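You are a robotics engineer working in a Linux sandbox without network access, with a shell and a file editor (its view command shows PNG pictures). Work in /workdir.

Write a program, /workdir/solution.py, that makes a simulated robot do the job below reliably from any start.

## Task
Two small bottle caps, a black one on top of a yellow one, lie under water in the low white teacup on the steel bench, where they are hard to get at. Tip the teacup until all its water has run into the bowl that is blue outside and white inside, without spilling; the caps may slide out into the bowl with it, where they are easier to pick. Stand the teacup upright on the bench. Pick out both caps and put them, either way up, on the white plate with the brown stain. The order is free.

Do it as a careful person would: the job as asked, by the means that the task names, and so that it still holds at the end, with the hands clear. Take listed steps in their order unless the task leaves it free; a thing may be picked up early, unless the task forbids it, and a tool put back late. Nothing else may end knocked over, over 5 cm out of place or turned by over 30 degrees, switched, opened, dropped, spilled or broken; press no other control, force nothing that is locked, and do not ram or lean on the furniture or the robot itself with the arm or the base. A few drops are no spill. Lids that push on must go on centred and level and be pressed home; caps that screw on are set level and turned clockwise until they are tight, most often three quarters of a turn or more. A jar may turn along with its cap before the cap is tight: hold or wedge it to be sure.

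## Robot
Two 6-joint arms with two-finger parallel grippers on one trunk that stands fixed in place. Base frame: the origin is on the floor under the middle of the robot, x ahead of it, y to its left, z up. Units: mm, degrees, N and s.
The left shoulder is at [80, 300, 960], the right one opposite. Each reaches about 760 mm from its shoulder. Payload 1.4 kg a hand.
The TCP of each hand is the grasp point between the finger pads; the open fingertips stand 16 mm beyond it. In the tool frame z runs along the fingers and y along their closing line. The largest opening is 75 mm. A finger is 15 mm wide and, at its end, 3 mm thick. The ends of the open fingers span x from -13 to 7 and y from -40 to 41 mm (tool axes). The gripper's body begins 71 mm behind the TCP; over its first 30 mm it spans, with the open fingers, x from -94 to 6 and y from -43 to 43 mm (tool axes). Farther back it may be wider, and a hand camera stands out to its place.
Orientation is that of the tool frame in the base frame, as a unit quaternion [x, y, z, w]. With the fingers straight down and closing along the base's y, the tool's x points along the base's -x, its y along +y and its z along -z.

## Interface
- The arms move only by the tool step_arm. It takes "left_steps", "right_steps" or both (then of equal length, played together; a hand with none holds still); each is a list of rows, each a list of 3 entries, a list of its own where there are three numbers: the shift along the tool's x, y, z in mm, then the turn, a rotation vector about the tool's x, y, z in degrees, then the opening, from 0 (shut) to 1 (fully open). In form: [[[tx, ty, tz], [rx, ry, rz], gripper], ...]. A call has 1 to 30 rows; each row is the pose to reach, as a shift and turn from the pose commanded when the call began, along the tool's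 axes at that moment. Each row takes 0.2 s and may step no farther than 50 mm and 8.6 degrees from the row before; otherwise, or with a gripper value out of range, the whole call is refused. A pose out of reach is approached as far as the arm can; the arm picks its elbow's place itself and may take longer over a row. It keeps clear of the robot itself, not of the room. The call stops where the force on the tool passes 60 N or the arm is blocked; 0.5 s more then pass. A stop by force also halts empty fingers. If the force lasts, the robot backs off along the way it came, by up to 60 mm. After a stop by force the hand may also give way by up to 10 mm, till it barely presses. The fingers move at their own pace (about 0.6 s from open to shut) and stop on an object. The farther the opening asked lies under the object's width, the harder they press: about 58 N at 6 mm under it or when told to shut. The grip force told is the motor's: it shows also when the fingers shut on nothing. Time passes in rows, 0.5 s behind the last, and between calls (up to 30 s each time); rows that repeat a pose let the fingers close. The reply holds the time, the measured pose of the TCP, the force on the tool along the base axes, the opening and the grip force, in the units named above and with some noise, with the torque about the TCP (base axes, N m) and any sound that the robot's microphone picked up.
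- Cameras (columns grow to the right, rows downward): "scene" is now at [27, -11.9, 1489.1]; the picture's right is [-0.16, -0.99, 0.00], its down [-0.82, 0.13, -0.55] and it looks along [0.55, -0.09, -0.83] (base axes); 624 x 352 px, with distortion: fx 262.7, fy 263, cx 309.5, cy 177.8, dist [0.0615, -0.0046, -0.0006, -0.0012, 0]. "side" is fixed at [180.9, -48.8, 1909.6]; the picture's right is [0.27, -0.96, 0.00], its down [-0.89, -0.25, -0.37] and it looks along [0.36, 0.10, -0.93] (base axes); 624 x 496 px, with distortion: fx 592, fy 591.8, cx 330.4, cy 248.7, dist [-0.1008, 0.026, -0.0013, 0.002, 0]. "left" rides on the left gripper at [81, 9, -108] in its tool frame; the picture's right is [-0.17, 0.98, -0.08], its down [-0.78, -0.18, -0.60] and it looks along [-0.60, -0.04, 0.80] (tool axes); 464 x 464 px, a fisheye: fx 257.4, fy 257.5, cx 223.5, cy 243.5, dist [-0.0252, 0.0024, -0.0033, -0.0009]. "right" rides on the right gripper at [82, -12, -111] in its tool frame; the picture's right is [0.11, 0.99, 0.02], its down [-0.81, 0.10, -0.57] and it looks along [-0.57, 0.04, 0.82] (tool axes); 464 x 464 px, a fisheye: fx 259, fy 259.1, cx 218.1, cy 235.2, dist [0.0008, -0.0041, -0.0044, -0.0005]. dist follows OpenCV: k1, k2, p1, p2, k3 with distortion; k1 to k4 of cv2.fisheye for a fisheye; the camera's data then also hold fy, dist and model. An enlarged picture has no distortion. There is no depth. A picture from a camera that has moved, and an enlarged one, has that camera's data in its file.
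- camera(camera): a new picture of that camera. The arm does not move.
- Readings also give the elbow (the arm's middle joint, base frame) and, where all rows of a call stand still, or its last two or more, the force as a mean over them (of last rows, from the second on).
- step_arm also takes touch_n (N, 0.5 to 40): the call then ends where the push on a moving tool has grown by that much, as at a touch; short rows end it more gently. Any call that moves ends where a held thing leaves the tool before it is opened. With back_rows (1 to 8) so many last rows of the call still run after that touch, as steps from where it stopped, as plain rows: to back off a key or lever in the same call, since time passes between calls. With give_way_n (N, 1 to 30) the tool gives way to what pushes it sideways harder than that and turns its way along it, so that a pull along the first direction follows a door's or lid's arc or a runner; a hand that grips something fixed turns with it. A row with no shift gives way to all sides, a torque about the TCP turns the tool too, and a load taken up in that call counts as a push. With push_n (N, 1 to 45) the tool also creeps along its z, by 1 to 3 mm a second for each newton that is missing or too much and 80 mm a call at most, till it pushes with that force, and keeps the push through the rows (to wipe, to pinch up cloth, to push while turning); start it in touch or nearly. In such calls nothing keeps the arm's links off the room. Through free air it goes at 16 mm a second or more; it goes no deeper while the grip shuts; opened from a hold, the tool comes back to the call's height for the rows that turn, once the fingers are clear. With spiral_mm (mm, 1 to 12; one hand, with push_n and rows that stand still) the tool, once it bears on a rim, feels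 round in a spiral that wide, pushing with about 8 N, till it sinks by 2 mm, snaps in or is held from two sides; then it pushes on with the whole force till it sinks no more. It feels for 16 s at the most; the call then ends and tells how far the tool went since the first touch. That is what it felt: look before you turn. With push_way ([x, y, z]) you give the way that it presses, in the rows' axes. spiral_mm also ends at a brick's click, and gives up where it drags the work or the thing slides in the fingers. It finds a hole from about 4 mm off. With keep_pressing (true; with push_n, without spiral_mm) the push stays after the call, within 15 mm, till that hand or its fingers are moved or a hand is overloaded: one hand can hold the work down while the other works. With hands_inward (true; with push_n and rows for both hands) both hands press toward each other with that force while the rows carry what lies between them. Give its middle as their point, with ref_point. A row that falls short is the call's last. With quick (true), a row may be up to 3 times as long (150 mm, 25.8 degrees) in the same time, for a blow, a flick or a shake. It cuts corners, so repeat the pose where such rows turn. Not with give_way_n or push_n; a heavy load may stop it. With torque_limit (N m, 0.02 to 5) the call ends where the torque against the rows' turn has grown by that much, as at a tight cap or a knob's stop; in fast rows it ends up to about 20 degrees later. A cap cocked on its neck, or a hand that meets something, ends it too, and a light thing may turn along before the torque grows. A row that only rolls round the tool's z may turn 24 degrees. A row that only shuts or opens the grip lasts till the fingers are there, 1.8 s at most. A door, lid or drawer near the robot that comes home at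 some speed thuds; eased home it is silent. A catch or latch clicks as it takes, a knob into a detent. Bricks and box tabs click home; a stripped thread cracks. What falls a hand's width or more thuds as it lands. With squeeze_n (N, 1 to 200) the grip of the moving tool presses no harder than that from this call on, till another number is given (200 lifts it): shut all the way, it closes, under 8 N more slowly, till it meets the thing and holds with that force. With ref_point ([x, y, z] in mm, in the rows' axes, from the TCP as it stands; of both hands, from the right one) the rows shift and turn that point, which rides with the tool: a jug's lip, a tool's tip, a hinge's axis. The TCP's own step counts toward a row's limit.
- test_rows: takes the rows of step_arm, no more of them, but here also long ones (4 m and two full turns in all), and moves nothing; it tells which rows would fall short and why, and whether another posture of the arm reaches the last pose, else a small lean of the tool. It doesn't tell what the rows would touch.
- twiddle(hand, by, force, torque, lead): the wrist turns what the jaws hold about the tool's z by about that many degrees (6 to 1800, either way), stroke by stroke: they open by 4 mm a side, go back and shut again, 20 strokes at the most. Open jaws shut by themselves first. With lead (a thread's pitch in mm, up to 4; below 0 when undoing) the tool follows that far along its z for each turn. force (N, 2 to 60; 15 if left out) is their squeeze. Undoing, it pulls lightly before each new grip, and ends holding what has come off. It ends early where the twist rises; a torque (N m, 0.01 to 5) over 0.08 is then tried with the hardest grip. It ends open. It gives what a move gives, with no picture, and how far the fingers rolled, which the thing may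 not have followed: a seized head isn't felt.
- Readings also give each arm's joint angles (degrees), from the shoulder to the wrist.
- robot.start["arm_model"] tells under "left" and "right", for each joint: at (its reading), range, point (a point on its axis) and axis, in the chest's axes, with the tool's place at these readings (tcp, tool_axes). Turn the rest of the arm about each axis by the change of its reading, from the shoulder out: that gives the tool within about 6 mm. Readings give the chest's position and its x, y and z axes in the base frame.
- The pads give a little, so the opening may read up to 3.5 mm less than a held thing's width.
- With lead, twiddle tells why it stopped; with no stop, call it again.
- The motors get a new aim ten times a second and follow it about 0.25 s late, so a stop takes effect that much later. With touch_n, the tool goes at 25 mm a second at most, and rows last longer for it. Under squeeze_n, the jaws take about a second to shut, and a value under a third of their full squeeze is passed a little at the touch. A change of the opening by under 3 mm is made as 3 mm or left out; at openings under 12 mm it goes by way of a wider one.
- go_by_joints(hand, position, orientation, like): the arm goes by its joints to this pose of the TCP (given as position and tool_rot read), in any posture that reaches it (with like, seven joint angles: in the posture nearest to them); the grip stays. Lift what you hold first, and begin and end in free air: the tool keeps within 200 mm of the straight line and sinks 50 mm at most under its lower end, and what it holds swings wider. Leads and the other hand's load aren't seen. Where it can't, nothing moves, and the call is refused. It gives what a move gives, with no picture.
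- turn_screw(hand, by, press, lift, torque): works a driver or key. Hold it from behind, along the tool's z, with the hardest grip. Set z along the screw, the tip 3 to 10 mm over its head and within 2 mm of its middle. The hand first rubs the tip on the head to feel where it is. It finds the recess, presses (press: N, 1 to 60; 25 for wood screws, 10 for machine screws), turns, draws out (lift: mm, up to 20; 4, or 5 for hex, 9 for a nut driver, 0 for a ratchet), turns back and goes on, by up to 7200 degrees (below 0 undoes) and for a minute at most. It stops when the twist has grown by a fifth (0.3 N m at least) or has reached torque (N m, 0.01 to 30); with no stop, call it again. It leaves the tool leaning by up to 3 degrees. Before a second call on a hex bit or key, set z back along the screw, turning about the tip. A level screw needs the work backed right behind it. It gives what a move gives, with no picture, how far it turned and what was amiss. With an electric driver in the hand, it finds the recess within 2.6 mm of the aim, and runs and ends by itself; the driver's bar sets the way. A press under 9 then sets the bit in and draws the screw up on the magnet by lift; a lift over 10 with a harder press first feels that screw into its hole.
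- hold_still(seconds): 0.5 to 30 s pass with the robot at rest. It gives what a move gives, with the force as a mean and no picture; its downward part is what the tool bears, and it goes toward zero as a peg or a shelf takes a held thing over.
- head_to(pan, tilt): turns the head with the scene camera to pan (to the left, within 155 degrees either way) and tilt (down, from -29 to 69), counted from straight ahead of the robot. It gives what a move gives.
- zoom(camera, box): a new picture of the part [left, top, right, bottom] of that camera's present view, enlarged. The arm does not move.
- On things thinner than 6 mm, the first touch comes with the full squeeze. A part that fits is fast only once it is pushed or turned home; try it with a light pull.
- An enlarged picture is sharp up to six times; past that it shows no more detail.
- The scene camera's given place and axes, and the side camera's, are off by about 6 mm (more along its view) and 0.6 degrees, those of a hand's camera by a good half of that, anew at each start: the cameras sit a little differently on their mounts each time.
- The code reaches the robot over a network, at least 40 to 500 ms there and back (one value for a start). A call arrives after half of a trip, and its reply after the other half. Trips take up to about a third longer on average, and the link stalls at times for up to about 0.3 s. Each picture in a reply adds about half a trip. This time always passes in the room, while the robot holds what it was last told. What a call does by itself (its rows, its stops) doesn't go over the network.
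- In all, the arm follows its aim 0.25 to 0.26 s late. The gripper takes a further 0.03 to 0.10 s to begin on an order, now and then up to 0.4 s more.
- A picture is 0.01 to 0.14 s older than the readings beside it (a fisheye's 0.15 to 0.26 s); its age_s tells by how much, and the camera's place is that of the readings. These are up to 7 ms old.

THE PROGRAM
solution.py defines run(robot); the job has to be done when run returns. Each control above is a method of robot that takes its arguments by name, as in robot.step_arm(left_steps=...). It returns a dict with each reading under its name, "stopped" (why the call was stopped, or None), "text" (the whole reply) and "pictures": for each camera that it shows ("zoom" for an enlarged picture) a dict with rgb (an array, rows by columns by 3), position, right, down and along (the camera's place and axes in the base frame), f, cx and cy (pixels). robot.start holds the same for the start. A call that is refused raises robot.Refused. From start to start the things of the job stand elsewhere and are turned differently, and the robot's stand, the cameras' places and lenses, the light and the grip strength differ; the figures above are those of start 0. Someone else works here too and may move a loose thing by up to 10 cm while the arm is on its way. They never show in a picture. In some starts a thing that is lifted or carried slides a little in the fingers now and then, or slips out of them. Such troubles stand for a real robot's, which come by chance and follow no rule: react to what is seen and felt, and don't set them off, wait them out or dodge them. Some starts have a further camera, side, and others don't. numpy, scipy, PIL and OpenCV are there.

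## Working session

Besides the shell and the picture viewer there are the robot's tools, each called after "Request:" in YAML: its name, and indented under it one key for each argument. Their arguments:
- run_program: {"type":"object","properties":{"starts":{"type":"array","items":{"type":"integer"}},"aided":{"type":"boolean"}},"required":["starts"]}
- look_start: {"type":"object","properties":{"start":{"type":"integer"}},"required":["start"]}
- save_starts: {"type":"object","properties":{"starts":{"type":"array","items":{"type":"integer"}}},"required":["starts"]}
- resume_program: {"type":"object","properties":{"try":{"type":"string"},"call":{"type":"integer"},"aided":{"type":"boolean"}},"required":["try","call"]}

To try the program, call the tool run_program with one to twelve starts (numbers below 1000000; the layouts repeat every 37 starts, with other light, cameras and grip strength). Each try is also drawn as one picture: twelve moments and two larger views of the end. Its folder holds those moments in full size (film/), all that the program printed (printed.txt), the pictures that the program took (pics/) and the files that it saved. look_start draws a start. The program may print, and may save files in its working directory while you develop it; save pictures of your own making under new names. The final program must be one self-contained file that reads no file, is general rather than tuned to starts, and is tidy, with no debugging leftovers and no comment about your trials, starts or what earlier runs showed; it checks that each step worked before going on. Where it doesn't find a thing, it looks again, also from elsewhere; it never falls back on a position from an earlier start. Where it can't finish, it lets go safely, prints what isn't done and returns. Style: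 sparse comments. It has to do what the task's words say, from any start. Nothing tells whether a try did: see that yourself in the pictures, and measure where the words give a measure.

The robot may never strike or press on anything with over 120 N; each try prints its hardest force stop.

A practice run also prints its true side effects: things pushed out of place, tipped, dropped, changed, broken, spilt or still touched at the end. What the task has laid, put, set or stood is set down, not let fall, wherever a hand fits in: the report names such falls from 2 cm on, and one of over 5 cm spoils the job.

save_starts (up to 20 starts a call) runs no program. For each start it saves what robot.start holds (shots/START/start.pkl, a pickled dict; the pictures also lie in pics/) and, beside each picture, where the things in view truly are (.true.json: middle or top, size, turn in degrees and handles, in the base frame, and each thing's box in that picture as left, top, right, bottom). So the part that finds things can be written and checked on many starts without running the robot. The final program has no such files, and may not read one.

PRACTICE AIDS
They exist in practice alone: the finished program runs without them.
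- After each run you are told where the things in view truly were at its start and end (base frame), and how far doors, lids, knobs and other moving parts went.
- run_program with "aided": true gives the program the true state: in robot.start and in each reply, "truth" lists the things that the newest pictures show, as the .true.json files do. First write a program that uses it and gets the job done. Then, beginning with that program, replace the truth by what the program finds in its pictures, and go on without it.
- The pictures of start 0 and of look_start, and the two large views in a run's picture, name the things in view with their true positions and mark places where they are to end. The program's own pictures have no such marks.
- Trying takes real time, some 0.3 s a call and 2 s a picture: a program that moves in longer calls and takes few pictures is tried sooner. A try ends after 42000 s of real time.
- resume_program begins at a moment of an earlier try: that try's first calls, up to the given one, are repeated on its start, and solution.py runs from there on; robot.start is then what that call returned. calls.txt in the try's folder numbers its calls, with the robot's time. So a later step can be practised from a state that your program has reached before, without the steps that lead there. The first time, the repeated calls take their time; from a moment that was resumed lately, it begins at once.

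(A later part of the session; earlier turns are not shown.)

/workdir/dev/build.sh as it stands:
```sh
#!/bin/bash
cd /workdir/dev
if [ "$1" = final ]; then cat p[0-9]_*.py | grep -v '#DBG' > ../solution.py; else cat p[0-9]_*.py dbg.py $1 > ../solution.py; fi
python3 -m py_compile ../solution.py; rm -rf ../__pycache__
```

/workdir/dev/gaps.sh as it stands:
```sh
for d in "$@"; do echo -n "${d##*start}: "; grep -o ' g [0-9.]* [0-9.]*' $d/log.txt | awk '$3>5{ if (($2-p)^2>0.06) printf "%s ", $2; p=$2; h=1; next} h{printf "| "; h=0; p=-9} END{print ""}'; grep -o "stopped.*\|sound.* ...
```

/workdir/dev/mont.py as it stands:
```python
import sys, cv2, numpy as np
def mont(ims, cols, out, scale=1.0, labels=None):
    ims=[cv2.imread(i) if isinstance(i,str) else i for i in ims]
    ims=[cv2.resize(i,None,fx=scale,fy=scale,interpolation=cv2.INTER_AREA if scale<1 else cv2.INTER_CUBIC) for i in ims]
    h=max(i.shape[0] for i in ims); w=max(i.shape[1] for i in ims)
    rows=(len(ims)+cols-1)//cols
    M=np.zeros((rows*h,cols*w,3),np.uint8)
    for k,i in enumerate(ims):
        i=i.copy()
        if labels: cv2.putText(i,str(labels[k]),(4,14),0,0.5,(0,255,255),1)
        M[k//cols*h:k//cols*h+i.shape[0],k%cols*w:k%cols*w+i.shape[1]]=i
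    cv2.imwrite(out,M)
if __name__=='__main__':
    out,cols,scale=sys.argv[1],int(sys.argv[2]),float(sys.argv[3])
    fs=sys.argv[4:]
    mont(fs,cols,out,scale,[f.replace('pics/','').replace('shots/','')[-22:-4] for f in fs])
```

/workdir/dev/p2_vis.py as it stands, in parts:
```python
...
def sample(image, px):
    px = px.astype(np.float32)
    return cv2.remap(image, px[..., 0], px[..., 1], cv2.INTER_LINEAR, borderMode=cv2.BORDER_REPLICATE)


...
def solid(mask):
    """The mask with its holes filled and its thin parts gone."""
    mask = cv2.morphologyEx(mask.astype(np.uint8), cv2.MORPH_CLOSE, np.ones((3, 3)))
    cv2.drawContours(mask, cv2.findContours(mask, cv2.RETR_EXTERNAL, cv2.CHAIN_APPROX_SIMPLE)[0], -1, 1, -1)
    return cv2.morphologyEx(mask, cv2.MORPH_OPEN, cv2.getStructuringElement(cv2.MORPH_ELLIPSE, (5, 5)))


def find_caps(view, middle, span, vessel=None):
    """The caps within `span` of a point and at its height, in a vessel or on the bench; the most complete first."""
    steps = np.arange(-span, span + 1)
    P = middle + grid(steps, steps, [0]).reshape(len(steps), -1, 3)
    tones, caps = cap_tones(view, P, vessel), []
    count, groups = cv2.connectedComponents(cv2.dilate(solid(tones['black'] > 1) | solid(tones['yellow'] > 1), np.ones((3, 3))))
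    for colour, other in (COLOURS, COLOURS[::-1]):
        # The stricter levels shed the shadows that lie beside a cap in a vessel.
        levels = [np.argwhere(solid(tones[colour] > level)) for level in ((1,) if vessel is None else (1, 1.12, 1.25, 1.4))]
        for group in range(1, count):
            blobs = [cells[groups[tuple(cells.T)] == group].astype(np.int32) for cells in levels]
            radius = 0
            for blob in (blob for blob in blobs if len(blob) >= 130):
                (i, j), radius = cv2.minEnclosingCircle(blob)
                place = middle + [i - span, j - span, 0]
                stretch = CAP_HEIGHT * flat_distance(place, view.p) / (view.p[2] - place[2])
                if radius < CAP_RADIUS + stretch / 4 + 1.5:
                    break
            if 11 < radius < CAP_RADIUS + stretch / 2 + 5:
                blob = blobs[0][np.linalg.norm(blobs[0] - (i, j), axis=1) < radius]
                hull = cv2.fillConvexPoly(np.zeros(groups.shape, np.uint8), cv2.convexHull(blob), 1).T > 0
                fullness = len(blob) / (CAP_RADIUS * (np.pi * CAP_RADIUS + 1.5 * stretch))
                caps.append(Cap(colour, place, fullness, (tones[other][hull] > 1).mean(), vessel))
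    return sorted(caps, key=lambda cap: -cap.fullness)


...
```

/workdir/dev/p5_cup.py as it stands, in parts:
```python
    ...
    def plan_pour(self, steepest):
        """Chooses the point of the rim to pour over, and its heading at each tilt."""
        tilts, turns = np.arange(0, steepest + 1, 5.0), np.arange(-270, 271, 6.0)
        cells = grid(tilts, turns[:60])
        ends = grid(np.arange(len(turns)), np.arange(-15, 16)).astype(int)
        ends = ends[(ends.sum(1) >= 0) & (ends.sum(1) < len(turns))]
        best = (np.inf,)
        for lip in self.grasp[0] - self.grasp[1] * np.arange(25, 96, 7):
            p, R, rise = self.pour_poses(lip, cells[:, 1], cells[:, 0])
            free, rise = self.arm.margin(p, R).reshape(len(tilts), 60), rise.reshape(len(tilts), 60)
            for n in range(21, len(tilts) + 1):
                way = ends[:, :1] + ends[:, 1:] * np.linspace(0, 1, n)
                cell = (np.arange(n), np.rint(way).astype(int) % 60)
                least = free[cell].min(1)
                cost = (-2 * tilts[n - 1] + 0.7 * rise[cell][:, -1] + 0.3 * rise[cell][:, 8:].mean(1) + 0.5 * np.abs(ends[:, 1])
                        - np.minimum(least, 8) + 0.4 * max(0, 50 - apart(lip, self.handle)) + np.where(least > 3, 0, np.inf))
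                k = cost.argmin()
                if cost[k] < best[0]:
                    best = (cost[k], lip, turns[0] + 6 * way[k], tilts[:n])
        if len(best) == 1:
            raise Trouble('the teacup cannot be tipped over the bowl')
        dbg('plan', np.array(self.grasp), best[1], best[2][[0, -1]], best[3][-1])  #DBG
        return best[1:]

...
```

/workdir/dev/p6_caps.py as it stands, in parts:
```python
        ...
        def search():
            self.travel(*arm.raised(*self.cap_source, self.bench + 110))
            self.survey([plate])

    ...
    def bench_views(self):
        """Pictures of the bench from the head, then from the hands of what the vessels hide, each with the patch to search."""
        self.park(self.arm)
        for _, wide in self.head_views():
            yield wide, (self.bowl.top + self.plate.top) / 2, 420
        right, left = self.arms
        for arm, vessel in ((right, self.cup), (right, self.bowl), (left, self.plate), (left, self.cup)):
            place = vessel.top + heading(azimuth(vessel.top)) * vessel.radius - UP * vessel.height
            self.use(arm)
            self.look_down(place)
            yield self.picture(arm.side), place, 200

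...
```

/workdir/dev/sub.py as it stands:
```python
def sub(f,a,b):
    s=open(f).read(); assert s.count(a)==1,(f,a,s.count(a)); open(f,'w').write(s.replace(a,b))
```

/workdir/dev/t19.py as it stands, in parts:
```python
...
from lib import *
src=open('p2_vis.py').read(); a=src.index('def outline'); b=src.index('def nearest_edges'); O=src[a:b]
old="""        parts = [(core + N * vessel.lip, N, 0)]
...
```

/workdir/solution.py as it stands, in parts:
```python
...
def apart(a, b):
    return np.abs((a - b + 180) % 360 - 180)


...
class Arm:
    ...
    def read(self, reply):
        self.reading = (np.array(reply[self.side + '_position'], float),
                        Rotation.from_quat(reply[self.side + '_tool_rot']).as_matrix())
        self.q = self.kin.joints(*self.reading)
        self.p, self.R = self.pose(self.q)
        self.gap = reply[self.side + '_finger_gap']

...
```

Request:
run_program:
  starts: [223,224,225,226,227,229,230,231,232,233,234,235]

```text
start 223: the program ran to its end; ended at 207 s after 101 calls; force stops 0; side effects: none; picture: runs/033_start223/film.png
truly, at the start (base frame, mm): used teacup middle [561.0, -95.0, 879.0], turned -89.0 degrees; used bowl middle [584.0, -340.0, 882.0], turned 82.0 degrees; steel bench top top [765.0, 340.0, 848.0], turned -89.0 degrees; drink bottle cap middle [561.0, -83.0, 874.0], turned -89.0 degrees; used plate middle [590.0, 155.0, 858.0], turned -146.0 degrees; steel bench drawer middle [596.0, 337.0, 706.0], slid to 0.0 (shut 0.0, open 605.0); used paper cup middle [702.0, 447.0, 877.0], turned -55.0 degrees; used fork middle [499.0, 696.0, 859.0], turned -89.0 degrees; used teaspoon middle [546.0, 737.0, 855.0], turned -81.0 degrees
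truly, at the end (base frame, mm): used teacup middle [555.0, -95.0, 879.0], turned -99.0 degrees; used bowl middle [584.0, -340.0, 882.0], turned 82.0 degrees; steel bench top top [765.0, 340.0, 848.0], turned -89.0 degrees; drink bottle cap middle [624.0, 145.0, 860.0], turned -14.0 degrees; used plate middle [592.0, 160.0, 858.0], turned -148.0 degrees; used fork middle [499.0, 696.0, 859.0], turned -89.0 degrees; used teaspoon middle [546.0, 737.0, 855.0], turned -81.0 degrees; dish brush middle [446.0, 895.0, 867.0], turned -89.0 degrees
truly, parts that move: steel bench drawer slides from 0 (shut) to 605 (open) mm: 0 at the start, 0 to 0 on the way, 0 at the end

start 224: the program ran to its end; ended at 197 s after 99 calls; force stops 0; side effects: none; picture: runs/033_start224/film.png
truly, at the start (base frame, mm): used teacup middle [470.0, -63.0, 886.0], turned -95.0 degrees; used bowl middle [491.0, -280.0, 889.0], turned 41.0 degrees; steel bench top top [721.0, 347.0, 855.0], turned -95.0 degrees; drink bottle cap middle [471.0, -52.0, 881.0], turned -95.0 degrees; used plate middle [439.0, 149.0, 865.0], turned -146.0 degrees; steel bench drawer middle [552.0, 363.0, 713.0], slid to 0.0 (shut 0.0, open 605.0); used paper cup middle [632.0, 392.0, 884.0], turned -40.0 degrees; used fork middle [495.0, 730.0, 866.0], turned -95.0 degrees
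truly, at the end (base frame, mm): used teacup middle [455.0, -59.0, 886.0], turned -105.0 degrees; used bowl middle [487.0, -279.0, 889.0], turned 41.0 degrees; steel bench top top [721.0, 347.0, 855.0], turned -95.0 degrees; drink bottle cap middle [438.0, 105.0, 867.0], turned 102.0 degrees; used plate middle [439.0, 149.0, 865.0], turned -146.0 degrees; lid middle [408.0, 154.0, 868.0], turned 178.0 degrees; used fork middle [495.0, 730.0, 866.0], turned -95.0 degrees; used paper cup middle [632.0, 392.0, 884.0], turned -40.0 degrees
truly, parts that move: steel bench drawer slides from 0 (shut) to 605 (open) mm: 0 at the start, 0 to 0 on the way, 0 at the end

start 225: the program ran to its end; ended at 198 s after 96 calls; force stops 0; side effects: none; picture: runs/033_start225/film.png
truly, at the start (base frame, mm): used teacup middle [560.0, -111.0, 876.0], turned -84.0 degrees; used bowl middle [568.0, -384.0, 879.0], turned 28.0 degrees; steel bench top top [722.0, 341.0, 845.0], turned -84.0 degrees; drink bottle cap middle [559.0, -100.0, 871.0], turned -84.0 degrees; used plate middle [610.0, 191.0, 855.0], turned -9.0 degrees; steel bench drawer middle [554.0, 323.0, 704.0], slid to 0.0 (shut 0.0, open 605.0); used paper cup middle [624.0, 425.0, 874.0], turned -89.0 degrees; used fork middle [424.0, 670.0, 856.0], turned -84.0 degrees; used teaspoon middle [518.0, 690.0, 852.0], turned -107.0 degrees; bread crumb middle [569.0, 688.0, 849.0], turned -48.0 degrees
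truly, at the end (base frame, mm): used teacup middle [565.0, -114.0, 876.0], turned -80.0 degrees; used bowl middle [568.0, -384.0, 879.0], turned 28.0 degrees; steel bench top top [722.0, 341.0, 845.0], turned -84.0 degrees; drink bottle cap middle [572.0, 192.0, 857.0], turned -155.0 degrees; used plate middle [612.0, 192.0, 855.0], turned -10.0 degrees; lid middle [600.0, 142.0, 858.0], turned -118.0 degrees; used fork middle [424.0, 670.0, 856.0], turned -84.0 degrees; used teaspoon middle [518.0, 690.0, 852.0], turned -107.0 degrees; bread crumb middle [569.0, 688.0, 849.0], turned -48.0 degrees; used paper cup middle [624.0, 425.0, 874.0], turned -89.0 degrees
truly, parts that move: steel bench drawer slides from 0 (shut) to 605 (open) mm: 0 at the start, 0 to 0 on the way, 0 at the end

start 226: the program ran to its end; ended at 192 s after 95 calls; force stops 0; side effects: none; picture: runs/033_start226/film.png
truly, at the start (base frame, mm): used teacup middle [540.0, -140.0, 888.0], turned -87.0 degrees; used bowl middle [656.0, -373.0, 891.0], turned -124.0 degrees; steel bench top top [730.0, 301.0, 857.0], turned -87.0 degrees; drink bottle cap middle [539.0, -129.0, 883.0], turned -87.0 degrees; used plate middle [474.0, 93.0, 867.0], turned 53.0 degrees; steel bench drawer middle [561.0, 293.0, 715.0], slid to 0.0 (shut 0.0, open 605.0); used paper cup middle [681.0, 308.0, 886.0], turned -33.0 degrees; used fork middle [452.0, 648.0, 868.0], turned -87.0 degrees; used teaspoon middle [522.0, 652.0, 864.0], turned -87.0 degrees; water bottle middle [717.0, 549.0, 964.0], turned -115.0 degrees
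truly, at the end (base frame, mm): used teacup middle [537.0, -142.0, 888.0], turned -89.0 degrees; used bowl middle [657.0, -375.0, 891.0], turned -122.0 degrees; steel bench top top [730.0, 301.0, 857.0], turned -87.0 degrees; drink bottle cap middle [444.0, 102.0, 869.0], turned -126.0 degrees; used plate middle [474.0, 93.0, 867.0], turned 53.0 degrees; used fork middle [452.0, 648.0, 868.0], turned -87.0 degrees; used teaspoon middle [522.0, 652.0, 864.0], turned -87.0 degrees; dish brush middle [393.0, 846.0, 877.0], turned -87.0 degrees
truly, parts that move: steel bench drawer slides from 0 (shut) to 605 (open) mm: 0 at the start, 0 to 0 on the way, 0 at the end; dryer start button slides from 0 (shut) to 4 (open) mm: -0 at the start, -0 to -0 on the way, -0 at the end

start 227: the program ran to its end; ended at 183 s after 93 calls; force stops 0; side effects: none; picture: runs/033_start227/film.png
truly, at the start (base frame, mm): used teacup middle [467.0, -50.0, 877.0], turned -94.0 degrees; used bowl middle [382.0, -286.0, 880.0], turned -63.0 degrees; steel bench top top [708.0, 366.0, 846.0], turned -94.0 degrees; drink bottle cap middle [468.0, -38.0, 872.0], turned -94.0 degrees; used plate middle [489.0, 180.0, 856.0], turned 73.0 degrees; steel bench drawer middle [538.0, 378.0, 705.0], slid to 0.0 (shut 0.0, open 605.0); used paper cup middle [635.0, 483.0, 875.0], turned -108.0 degrees; dish rack middle [842.0, -214.0, 912.0], turned -94.0 degrees; used fork middle [472.0, 744.0, 857.0], turned -94.0 degrees
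truly, at the end (base frame, mm): used teacup middle [466.0, -52.0, 877.0], turned -96.0 degrees; used bowl middle [388.0, -288.0, 880.0], turned -62.0 degrees; steel bench top top [708.0, 366.0, 846.0], turned -94.0 degrees; drink bottle cap middle [449.0, 180.0, 858.0], turned -66.0 degrees; used plate middle [487.0, 182.0, 856.0], turned 73.0 degrees; used fork middle [472.0, 744.0, 857.0], turned -94.0 degrees; used paper cup middle [635.0, 483.0, 875.0], turned -108.0 degrees
truly, parts that move: steel bench drawer slides from 0 (shut) to 605 (open) mm: 0 at the start, 0 to 0 on the way, 0 at the end

start 229: the program ran to its end; ended at 230 s after 93 calls; force stops 0; side effects: none; picture: runs/033_start229/film.png
truly, at the start (base frame, mm): used teacup middle [536.0, -114.0, 890.0], turned -86.0 degrees; used bowl middle [623.0, -291.0, 893.0], turned 130.0 degrees; steel bench top top [719.0, 330.0, 859.0], turned -86.0 degrees; drink bottle cap middle [535.0, -102.0, 885.0], turned -86.0 degrees; used plate middle [464.0, 143.0, 869.0], turned 152.0 degrees; steel bench drawer middle [550.0, 319.0, 718.0], slid to 0.0 (shut 0.0, open 605.0); used paper cup middle [627.0, 346.0, 889.0], turned -51.0 degrees; used fork middle [435.0, 673.0, 870.0], turned -86.0 degrees; water bottle middle [683.0, 592.0, 966.0], turned -20.0 degrees; used teaspoon middle [529.0, 723.0, 867.0], turned -84.0 degrees; cleaning pail handle middle [478.0, 275.0, 448.0], turned to 93.0 degrees (shut 93.0, open -93.0); bread crumb middle [623.0, 685.0, 863.0], turned -20.0 degrees
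truly, at the end (base frame, mm): used teacup middle [538.0, -112.0, 890.0], turned -84.0 degrees; used bowl middle [625.0, -292.0, 893.0], turned 131.0 degrees; steel bench top top [719.0, 330.0, 859.0], turned -86.0 degrees; drink bottle cap middle [439.0, 159.0, 872.0], turned 16.0 degrees; used plate middle [462.0, 146.0, 869.0], turned 152.0 degrees; lid middle [471.0, 114.0, 872.0], turned -158.0 degrees; used fork middle [435.0, 673.0, 870.0], turned -86.0 degrees; dish brush middle [372.0, 869.0, 879.0], turned -86.0 degrees; used teaspoon middle [529.0, 723.0, 867.0], turned -84.0 degrees
truly, parts that move: steel bench drawer slides from 0 (shut) to 605 (open) mm: 0 at the start, 0 to 0 on the way, 0 at the end; cleaning pail handle turns from 93 (shut) to -93 (open) degrees: 93 at the start, 93 to 93 on the way, 93 at the end

start 230: the program ran to its end; ended at 190 s after 92 calls; force stops 0; side effects: none; picture: runs/033_start230/film.png
truly, at the start (base frame, mm): used teacup middle [466.0, -107.0, 873.0], turned -96.0 degrees; used bowl middle [481.0, -373.0, 876.0], turned 56.0 degrees; steel bench top top [718.0, 303.0, 842.0], turned -96.0 degrees; drink bottle cap middle [467.0, -95.0, 868.0], turned -96.0 degrees; used plate middle [499.0, 187.0, 852.0], turned -149.0 degrees; steel bench drawer middle [549.0, 319.0, 700.0], slid to 0.0 (shut 0.0, open 605.0); used paper cup middle [686.0, 394.0, 871.0], turned -93.0 degrees; used fork middle [493.0, 686.0, 852.0], turned -96.0 degrees; used teaspoon middle [591.0, 653.0, 849.0], turned -54.0 degrees
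truly, at the end (base frame, mm): used teacup middle [464.0, -107.0, 873.0], turned -99.0 degrees; used bowl middle [484.0, -372.0, 876.0], turned 56.0 degrees; steel bench top top [718.0, 303.0, 842.0], turned -96.0 degrees; drink bottle cap middle [496.0, 145.0, 854.0], turned -140.0 degrees; used plate middle [501.0, 188.0, 852.0], turned -150.0 degrees; lid middle [460.0, 186.0, 854.0], turned -131.0 degrees; used fork middle [493.0, 686.0, 852.0], turned -96.0 degrees; used teaspoon middle [591.0, 653.0, 849.0], turned -54.0 degrees; dish brush middle [462.0, 890.0, 861.0], turned -96.0 degrees
truly, parts that move: steel bench drawer slides from 0 (shut) to 605 (open) mm: 0 at the start, 0 to 0 on the way, 0 at the end; dryer start button slides from 0 (shut) to 4 (open) mm: -0 at the start, -0 to -0 on the way, -0 at the end

start 231: the program ran to its end; ended at 204 s after 92 calls; force stops 0; side effects: none; picture: runs/033_start231/film.png
truly, at the start (base frame, mm): used teacup middle [537.0, -177.0, 883.0], turned -89.0 degrees; used bowl middle [640.0, -346.0, 886.0], turned 160.0 degrees; steel bench top top [741.0, 259.0, 852.0], turned -89.0 degrees; drink bottle cap middle [537.0, -165.0, 878.0], turned -89.0 degrees; used plate middle [567.0, 128.0, 862.0], turned 16.0 degrees; steel bench drawer middle [572.0, 256.0, 710.0], slid to 0.0 (shut 0.0, open 605.0); used paper cup middle [691.0, 245.0, 881.0], turned -124.0 degrees; used fork middle [475.0, 615.0, 863.0], turned -89.0 degrees; used teaspoon middle [545.0, 616.0, 859.0], turned -89.0 degrees; bread crumb middle [613.0, 663.0, 855.0], turned -41.0 degrees; bread crumb middle [653.0, 640.0, 854.0], turned -54.0 degrees; bread crumb middle [706.0, 622.0, 855.0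], turned 69.0 degrees
truly, at the end (base frame, mm): used teacup middle [538.0, -174.0, 883.0], turned -91.0 degrees; used bowl middle [640.0, -346.0, 886.0], turned 160.0 degrees; steel bench top top [741.0, 259.0, 852.0], turned -89.0 degrees; drink bottle cap middle [548.0, 147.0, 864.0], turned -64.0 degrees; used plate middle [568.0, 128.0, 862.0], turned 16.0 degrees; used fork middle [475.0, 615.0, 863.0], turned -89.0 degrees; dish brush middle [422.0, 814.0, 871.0], turned -89.0 degrees; used teaspoon middle [545.0, 616.0, 859.0], turned -89.0 degrees; bread crumb middle [613.0, 663.0, 855.0], turned -41.0 degrees
truly, parts that move: steel bench drawer slides from 0 (shut) to 605 (open) mm: 0 at the start, 0 to 0 on the way, 0 at the end

start 232: the program ran to its end; ended at 183 s after 100 calls; force stops 0; side effects: none; picture: runs/033_start232/film.png
truly, at the start (base frame, mm): used teacup middle [481.0, -123.0, 876.0], turned -95.0 degrees; used bowl middle [415.0, -294.0, 879.0], turned 58.0 degrees; steel bench top top [725.0, 291.0, 845.0], turned -95.0 degrees; drink bottle cap middle [482.0, -111.0, 871.0], turned -95.0 degrees; used plate middle [526.0, 96.0, 855.0], turned -156.0 degrees; steel bench drawer middle [557.0, 305.0, 704.0], slid to 0.0 (shut 0.0, open 605.0); used paper cup middle [662.0, 361.0, 874.0], turned -89.0 degrees; used fork middle [494.0, 671.0, 856.0], turned -95.0 degrees; dish rack middle [854.0, -291.0, 909.0], turned -95.0 degrees; used teaspoon middle [620.0, 655.0, 852.0], turned -104.0 degrees
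truly, at the end (base frame, mm): used teacup middle [478.0, -121.0, 876.0], turned -102.0 degrees; used bowl middle [420.0, -299.0, 879.0], turned 60.0 degrees; steel bench top top [725.0, 291.0, 845.0], turned -95.0 degrees; drink bottle cap middle [517.0, 58.0, 857.0], turned 142.0 degrees; used plate middle [526.0, 96.0, 855.0], turned -156.0 degrees; lid middle [489.0, 106.0, 858.0], turned 172.0 degrees; used fork middle [494.0, 671.0, 856.0], turned -95.0 degrees; dish brush middle [460.0, 874.0, 865.0], turned -95.0 degrees; used teaspoon middle [620.0, 655.0, 852.0], turned -104.0 degrees
truly, parts that move: steel bench drawer slides from 0 (shut) to 605 (open) mm: 0 at the start, 0 to 0 on the way, 0 at the end

start 233: the program ran to its end; ended at 185 s after 90 calls; force stops 0; side effects: none; picture: runs/033_start233/film.png
truly, at the start (base frame, mm): used teacup middle [503.0, -181.0, 885.0], turned -90.0 degrees; used bowl middle [468.0, -413.0, 888.0], turned 164.0 degrees; steel bench top top [713.0, 251.0, 854.0], turned -90.0 degrees; drink bottle cap middle [503.0, -169.0, 880.0], turned -90.0 degrees; used plate middle [558.0, 9.0, 864.0], turned -41.0 degrees; steel bench drawer middle [544.0, 251.0, 713.0], slid to 0.0 (shut 0.0, open 605.0); used paper cup middle [650.0, 342.0, 884.0], turned -99.0 degrees; used fork middle [452.0, 611.0, 865.0], turned -90.0 degrees; used teaspoon middle [538.0, 588.0, 862.0], turned -110.0 degrees; bread crumb middle [640.0, 611.0, 858.0], turned -24.0 degrees; bread crumb middle [630.0, 633.0, 857.0], turned -55.0 degrees; bread crumb middle [683.0, 615.0, 858.0], turned 68.0 degrees; pump bottle of dish soap middle [802.0, 471.0, 923.0], turned -90.0 degrees
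truly, at the end (base frame, mm): used teacup middle [502.0, -182.0, 885.0], turned -97.0 degrees; used bowl middle [468.0, -413.0, 888.0], turned 164.0 degrees; steel bench top top [713.0, 251.0, 854.0], turned -90.0 degrees; drink bottle cap middle [559.0, -19.0, 867.0], turned -151.0 degrees; used plate middle [558.0, 10.0, 864.0], turned -41.0 degrees; used fork middle [452.0, 611.0, 865.0], turned -90.0 degrees; used teaspoon middle [538.0, 588.0, 862.0], turned -110.0 degrees; dish brush middle [402.0, 811.0, 874.0], turned -90.0 degrees
truly, parts that move: steel bench drawer slides from 0 (shut) to 605 (open) mm: 0 at the start, 0 to 0 on the way, 0 at the end

start 234: the program ran to its end; ended at 196 s after 98 calls; force stops 0; side effects: none; picture: runs/033_start234/film.png
truly, at the start (base frame, mm): used teacup middle [480.0, -97.0, 888.0], turned -88.0 degrees; used bowl middle [400.0, -275.0, 891.0], turned 25.0 degrees; steel bench top top [678.0, 341.0, 857.0], turned -88.0 degrees; drink bottle cap middle [479.0, -85.0, 883.0], turned -88.0 degrees; used plate middle [432.0, 236.0, 867.0], turned -1.0 degrees; steel bench drawer middle [509.0, 336.0, 716.0], slid to 0.0 (shut 0.0, open 605.0); used paper cup middle [572.0, 416.0, 887.0], turned -30.0 degrees; dish rack middle [848.0, -248.0, 919.0], turned -89.0 degrees; used fork middle [407.0, 693.0, 868.0], turned -88.0 degrees; used teaspoon middle [497.0, 710.0, 864.0], turned -70.0 degrees; bread crumb middle [629.0, 637.0, 860.0], turned 76.0 degrees; return tray middle [830.0, 260.0, 868.0], turned -112.0 degrees; bread crumb middle [557.0, 714.0, 861.0], turned 94.0 degrees; bread crumb middle [595.0, 699.0, 861.0], turned -22.0 degrees; pump bottle of dish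 soap middle [761.0, 563.0, 926.0], turned -88.0 degrees
truly, at the end (base frame, mm): used teacup middle [482.0, -94.0, 888.0], turned -87.0 degrees; used bowl middle [400.0, -275.0, 891.0], turned 25.0 degrees; steel bench top top [678.0, 341.0, 857.0], turned -88.0 degrees; drink bottle cap middle [445.0, 205.0, 870.0], turned -150.0 degrees; used plate middle [432.0, 236.0, 867.0], turned -1.0 degrees; used fork middle [407.0, 693.0, 868.0], turned -88.0 degrees; used teaspoon middle [497.0, 710.0, 864.0], turned -70.0 degrees; used paper cup middle [572.0, 416.0, 887.0], turned -30.0 degrees; dish brush middle [351.0, 892.0, 877.0], turned -88.0 degrees; bread crumb middle [557.0, 714.0, 861.0], turned 94.0 degrees; bread crumb middle [595.0, 699.0, 861.0], turned -22.0 degrees; bread crumb middle [584.0, 721.0, 860.0], turned -53.0 degrees
truly, parts that move: steel bench drawer slides from 0 (shut) to 605 (open) mm: 0 at the start, 0 to 0 on the way, 0 at the end

start 235: the program ran to its end; ended at 196 s after 93 calls; force stops 0; side effects: none; picture: runs/033_start235/film.png
truly, at the start (base frame, mm): used teacup middle [502.0, -157.0, 888.0], turned -95.0 degrees; used bowl middle [600.0, -366.0, 891.0], turned 72.0 degrees; steel bench top top [748.0, 256.0, 857.0], turned -95.0 degrees; drink bottle cap middle [503.0, -146.0, 883.0], turned -95.0 degrees; used plate middle [500.0, 92.0, 867.0], turned -72.0 degrees; steel bench drawer middle [579.0, 270.0, 715.0], slid to 0.0 (shut 0.0, open 605.0); used paper cup middle [661.0, 321.0, 886.0], turned -105.0 degrees; used fork middle [517.0, 636.0, 867.0], turned -95.0 degrees; used teaspoon middle [629.0, 662.0, 864.0], turned -86.0 degrees
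truly, at the end (base frame, mm): used teacup middle [499.0, -159.0, 888.0], turned -97.0 degrees; used bowl middle [605.0, -369.0, 891.0], turned 73.0 degrees; steel bench top top [748.0, 256.0, 857.0], turned -95.0 degrees; drink bottle cap middle [475.0, 107.0, 869.0], turned -7.0 degrees; used plate middle [500.0, 92.0, 867.0], turned -72.0 degrees; lid middle [507.0, 62.0, 869.0], turned 5.0 degrees; used fork middle [517.0, 636.0, 867.0], turned -95.0 degrees; dish brush middle [484.0, 839.0, 876.0], turned -95.0 degrees
truly, parts that move: steel bench drawer slides from 0 (shut) to 605 (open) mm: 0 at the start, 0 to 0 on the way, 0 at the end; dryer start button slides from 0 (shut) to 4 (open) mm: -0 at the start, -0 to -0 on the way, -0 at the end
```

```bash
cd /workdir; bash dev/gaps.sh runs/033_* ; cat runs/033_*/printed.txt 2>/dev/null; for d in runs/033_*; do grep 'caps plate' $d/log.txt | tail -1 | grep -o 'full [0-9.]*' | tr '\n' ' '; done; echo; grep -h 'sight\|spot' runs/03[123]_*/log.txt | awk '$4<0.75{print $2,$3,$4}' | tr '\n' ';'; python3 dev/mont.py /tmp/m.png 6 0.5 $(for d in runs/033_*; do ls $d/*caps_plate.jpg | tail -1; done)
```

```text
223: 7.2 | 22.0 12.4 | 0.0 | 29.6 | 
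224: 6.5 6.2 | 30.5 | 0.0 | 29.7 | 
225: 6.0 5.3 | 30.8 | 0.0 | 29.8 | 
226: 6.5 | 31.3 | 0.0 | 29.6 | 
227: 6.2 | 31.0 | 0.0 | 30.2 | 
229: 7.0 5.9 | 30.8 | 0.0 | 30.1 | 
230: 6.1 | 30.7 | 0.0 | 30.0 | 
231: 7.0 6.7 6.4 | 31.0 | 0.0 | 29.6 | 
232: 6.2 | 30.7 | 0.0 | 29.8 | 0.0 
233: 6.8 | 29.9 | 31.0 | 0.0 
234: 6.8 6.1 5.8 | 31.5 | 0.0 | 30.1 | 0.0 
235: 7.2 | 29.5 | 31.1 | 0.0 
full 1.02 full 0.97 full 1.00 full 0.99 full 0.97 full 0.96 full 1.01 full 0.98 full 1.00 full 0.97 full 0.99 full 0.95 full 0.97 full 0.97 full 0.97 full 0.96 full 1.01 full 0.96 full 1.00 full 0.96 full 0.98 full 0.93 full 0.99 full 0.98 
sight bowl 0.73;sight bowl 0.72;
```

View /tmp/m.png

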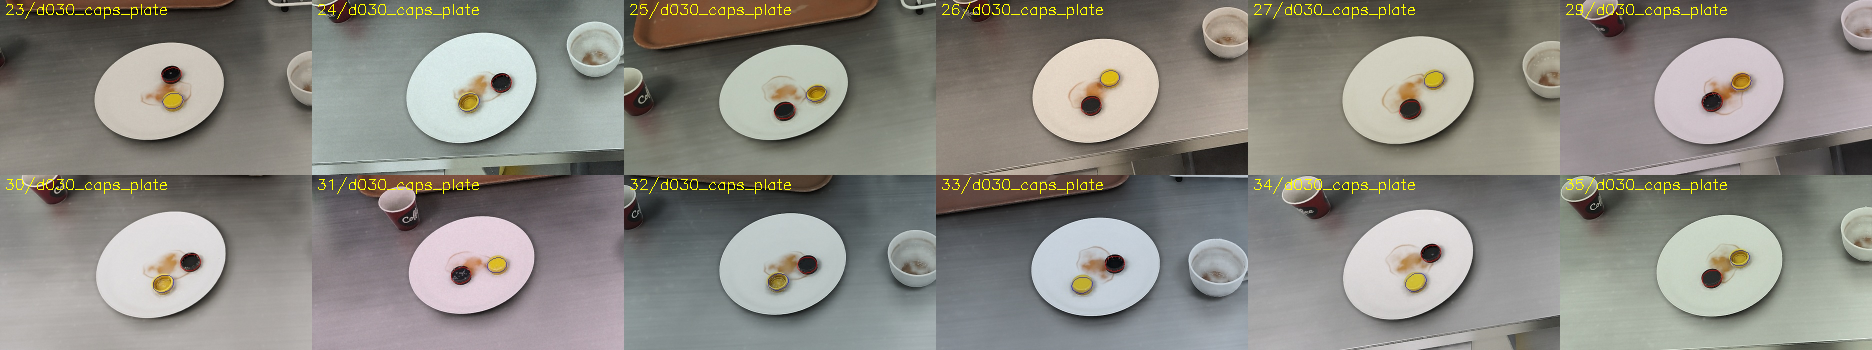

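```bash
cd /workdir/dev && python3 - <<'E'
from sub import sub
sub('p2_vis.py',"""    count, groups = cv2.connectedComponents(cv2.dilate(solid(tones['black'] > 1) | solid(tones['yellow'] > 1), np.ones((3, 3))))
""","""    either = solid(tones['black'] > 1) | solid(tones['yellow'] > 1)
    count, groups = cv2.connectedComponents(cv2.dilate(either, np.ones((3, 3))))
""")
sub('p5_cup.py',"""0.3 * rise[cell][:, 8:].mean(1) + 0.5 * np.abs(ends[:, 1])
                        - np.minimum(least, 8) + 0.4 * max(0, 50 - apart(lip, self.handle)) + np.where(least > 3, 0, np.inf))
""","""0.3 * rise[cell][:, 8:].mean(1)
                        + 0.5 * np.abs(ends[:, 1]) + 0.4 * max(0, 50 - apart(lip, self.handle))
                        + np.where(least > 3, -np.minimum(least, 8), np.inf))
""")
sub('p6_caps.py',"Pictures of the bench from the head, then from the hands of what the vessels hide, each with the patch to search.","Head pictures of the bench, then hand pictures of what the vessels hide, each with the patch to search.")
E
./build.sh final; cd ..; grep -n -i 'dbg\|open(\|truth\|pickle\|import ' solution.py; python3 - <<'E'
import ast,re
s=open('/workdir/solution.py').read(); t=ast.parse(s)
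names=[n.name for n in ast.walk(t) if isinstance(n,(ast.FunctionDef,ast.ClassDef))]
print('unused:',[n for n in names if len(re.findall(r'\b'+n+r'\b',s))<2])
for f in ast.walk(t):
    if isinstance(f,ast.FunctionDef):
        st={n.id for n in ast.walk(f) if isinstance(n,ast.Name) and isinstance(n.ctx,ast.Store)}|{a.arg for a in f.args.args}
        ld={n.id for n in ast.walk(f) if isinstance(n,ast.Name) and isinstance(n.ctx,ast.Load)}
        if st-ld-{'_','self'}: print(f.name,st-ld)
import random; random.seed(); print(random.sample(range(1000,999999),24))
E
md5sum solution.py
```

```text
2:from collections import namedtuple
4:import cv2
5:import numpy as np
6:from scipy.interpolate import PchipInterpolator
7:from scipy.optimize import least_squares
8:from scipy.spatial.transform import Rotation
unused: []
[16440, 546321, 567324, 406410, 225053, 282336, 202437, 19138, 989996, 165421, 876591, 726348, 396454, 889410, 744020, 205186, 682784, 564761, 863978, 58840, 124023, 159716, 183525, 127384]
6cda63f8b84db5f5d0c4f9bead479f4e  solution.py
```

Request:
run_program:
  starts: [16440,546321,567324,406410,225053,282336,202437,19138,989996,165421,876591,726348]

```text
start 16440: the simulator could not run this start; take another

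start 546321: the simulator could not run this start; take another

start 567324: the simulator could not run this start; take another

start 406410: the simulator could not run this start; take another

start 225053: the simulator could not run this start; take another

start 282336: the simulator could not run this start; take another

start 202437: the simulator could not run this start; take another

start 19138: the simulator could not run this start; take another

start 989996: the simulator could not run this start; take another

start 165421: the simulator could not run this start; take another

start 876591: the simulator could not run this start; take another

start 726348: the simulator could not run this start; take another
```

```bash
cd /workdir && ls runs | tail -4 && df -h /workdir /tmp | cat && du -sh runs shots && free -m | head -2 && md5sum solution.py && python3 -B -c "import solution; print('imports fine')"
```

```text
034_start567324
034_start726348
034_start876591
034_start989996
Filesystem      Size  Used Avail Use% Mounted on
/dev/vda        252G  6.4G   75G   8% /
/dev/vda        252G  6.4G   75G   8% /
4.8G	runs
164M	shots
               total        used        free      shared  buff/cache   available
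Mem:            3984         327        3694          13         173        3657
6cda63f8b84db5f5d0c4f9bead479f4e  solution.py
imports fine
```

Request:
run_program:
  starts: [236,396454]

```text
start 236: the program ran to its end; ended at 191 s after 91 calls; force stops 0; side effects: none; picture: runs/035_start236/film.png
truly, at the start (base frame, mm): used teacup middle [495.0, -127.0, 883.0], turned -94.0 degrees; used bowl middle [533.0, -388.0, 886.0], turned 23.0 degrees; steel bench top top [736.0, 289.0, 852.0], turned -94.0 degrees; drink bottle cap middle [496.0, -115.0, 878.0], turned -94.0 degrees; used plate middle [491.0, 138.0, 862.0], turned -44.0 degrees; steel bench drawer middle [567.0, 301.0, 711.0], slid to 0.0 (shut 0.0, open 605.0); used paper cup middle [713.0, 407.0, 882.0], turned -74.0 degrees; used fork middle [501.0, 667.0, 863.0], turned -94.0 degrees; used teaspoon middle [611.0, 660.0, 859.0], turned -82.0 degrees; dish rack middle [830.0, -299.0, 912.0], turned -93.0 degrees
truly, at the end (base frame, mm): used teacup middle [492.0, -129.0, 883.0], turned -101.0 degrees; used bowl middle [538.0, -388.0, 886.0], turned 25.0 degrees; steel bench top top [736.0, 289.0, 852.0], turned -94.0 degrees; drink bottle cap middle [503.0, 106.0, 865.0], turned 124.0 degrees; used plate middle [491.0, 138.0, 862.0], turned -44.0 degrees; lid middle [451.0, 133.0, 865.0], turned -103.0 degrees; used fork middle [501.0, 667.0, 863.0], turned -94.0 degrees; dish brush middle [465.0, 870.0, 872.0], turned -94.0 degrees; used teaspoon middle [611.0, 660.0, 859.0], turned -82.0 degrees
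truly, parts that move: steel bench drawer slides from 0 (shut) to 605 (open) mm: 0 at the start, 0 to 0 on the way, 0 at the end; dryer start button slides from 0 (shut) to 4 (open) mm: -0 at the start, -0 to -0 on the way, -0 at the end

start 396454: the program ran to its end; ended at 195 s after 93 calls; force stops 0; side effects: none; picture: runs/035_start396454/film.png
truly, at the start (base frame, mm): used teacup middle [491.0, -114.0, 874.0], turned -92.0 degrees; used bowl middle [593.0, -356.0, 877.0], turned -74.0 degrees; steel bench top top [715.0, 312.0, 843.0], turned -92.0 degrees; drink bottle cap middle [492.0, -102.0, 869.0], turned -92.0 degrees; used plate middle [435.0, 99.0, 853.0], turned 172.0 degrees; steel bench drawer middle [545.0, 316.0, 701.0], slid to 0.0 (shut 0.0, open 605.0); used paper cup middle [636.0, 388.0, 872.0], turned -144.0 degrees; used fork middle [464.0, 679.0, 854.0], turned -92.0 degrees; used teaspoon middle [534.0, 677.0, 850.0], turned -92.0 degrees; bread crumb middle [614.0, 649.0, 846.0], turned 99.0 degrees
truly, at the end (base frame, mm): used teacup middle [488.0, -113.0, 874.0], turned -95.0 degrees; used bowl middle [593.0, -356.0, 877.0], turned -74.0 degrees; steel bench top top [715.0, 312.0, 843.0], turned -92.0 degrees; drink bottle cap middle [394.0, 96.0, 855.0], turned -76.0 degrees; used plate middle [435.0, 99.0, 853.0], turned 172.0 degrees; used fork middle [464.0, 679.0, 854.0], turned -92.0 degrees; used teaspoon middle [534.0, 677.0, 850.0], turned -92.0 degrees; dish brush middle [420.0, 880.0, 862.0], turned -92.0 degrees; bread crumb middle [614.0, 649.0, 846.0], turned 99.0 degrees
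truly, parts that move: steel bench drawer slides from 0 (shut) to 605 (open) mm: 0 at the start, 0 to 0 on the way, 0 at the end; dryer start button slides from 0 (shut) to 4 (open) mm: -0 at the start, -0 to -0 on the way, -0 at the end
```

```bash
cd /workdir && for d in runs/034_*; do echo "$d: $(ls $d | tr '\n' ' ') pics=$(ls $d/pics 2>/dev/null | wc -l) $(stat -c %y $d | cut -c12-19)"; done; ls runs/035_start236 runs/035_start236/film
```

```text
runs/034_start16440: pics printed.txt solution.py  pics=26 22:09:28
runs/034_start165421: pics printed.txt solution.py  pics=26 22:10:42
runs/034_start19138: pics printed.txt solution.py  pics=26 22:10:51
runs/034_start202437: pics printed.txt solution.py  pics=26 22:08:23
runs/034_start225053: pics printed.txt solution.py  pics=34 22:08:25
runs/034_start282336: pics printed.txt solution.py  pics=52 22:08:26
runs/034_start406410: pics printed.txt solution.py  pics=26 22:10:39
runs/034_start546321: pics printed.txt solution.py  pics=28 22:09:26
runs/034_start567324: pics printed.txt solution.py  pics=38 22:09:21
runs/034_start726348: pics printed.txt solution.py  pics=26 22:09:25
runs/034_start876591: pics printed.txt solution.py  pics=26 22:10:17
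runs/034_start989996: pics printed.txt solution.py  pics=26 22:08:27
runs/035_start236:
calls.txt
film
film.png
pics
printed.txt
solution.py

runs/035_start236/film:
00_0s.png
01_16s.png
02_30s.png
03_51s.png
04_64s.png
05_86s.png
06_93s.png
07_115s.png
08_137s.png
09_158s.png
10_176s.png
11_191s.png
```

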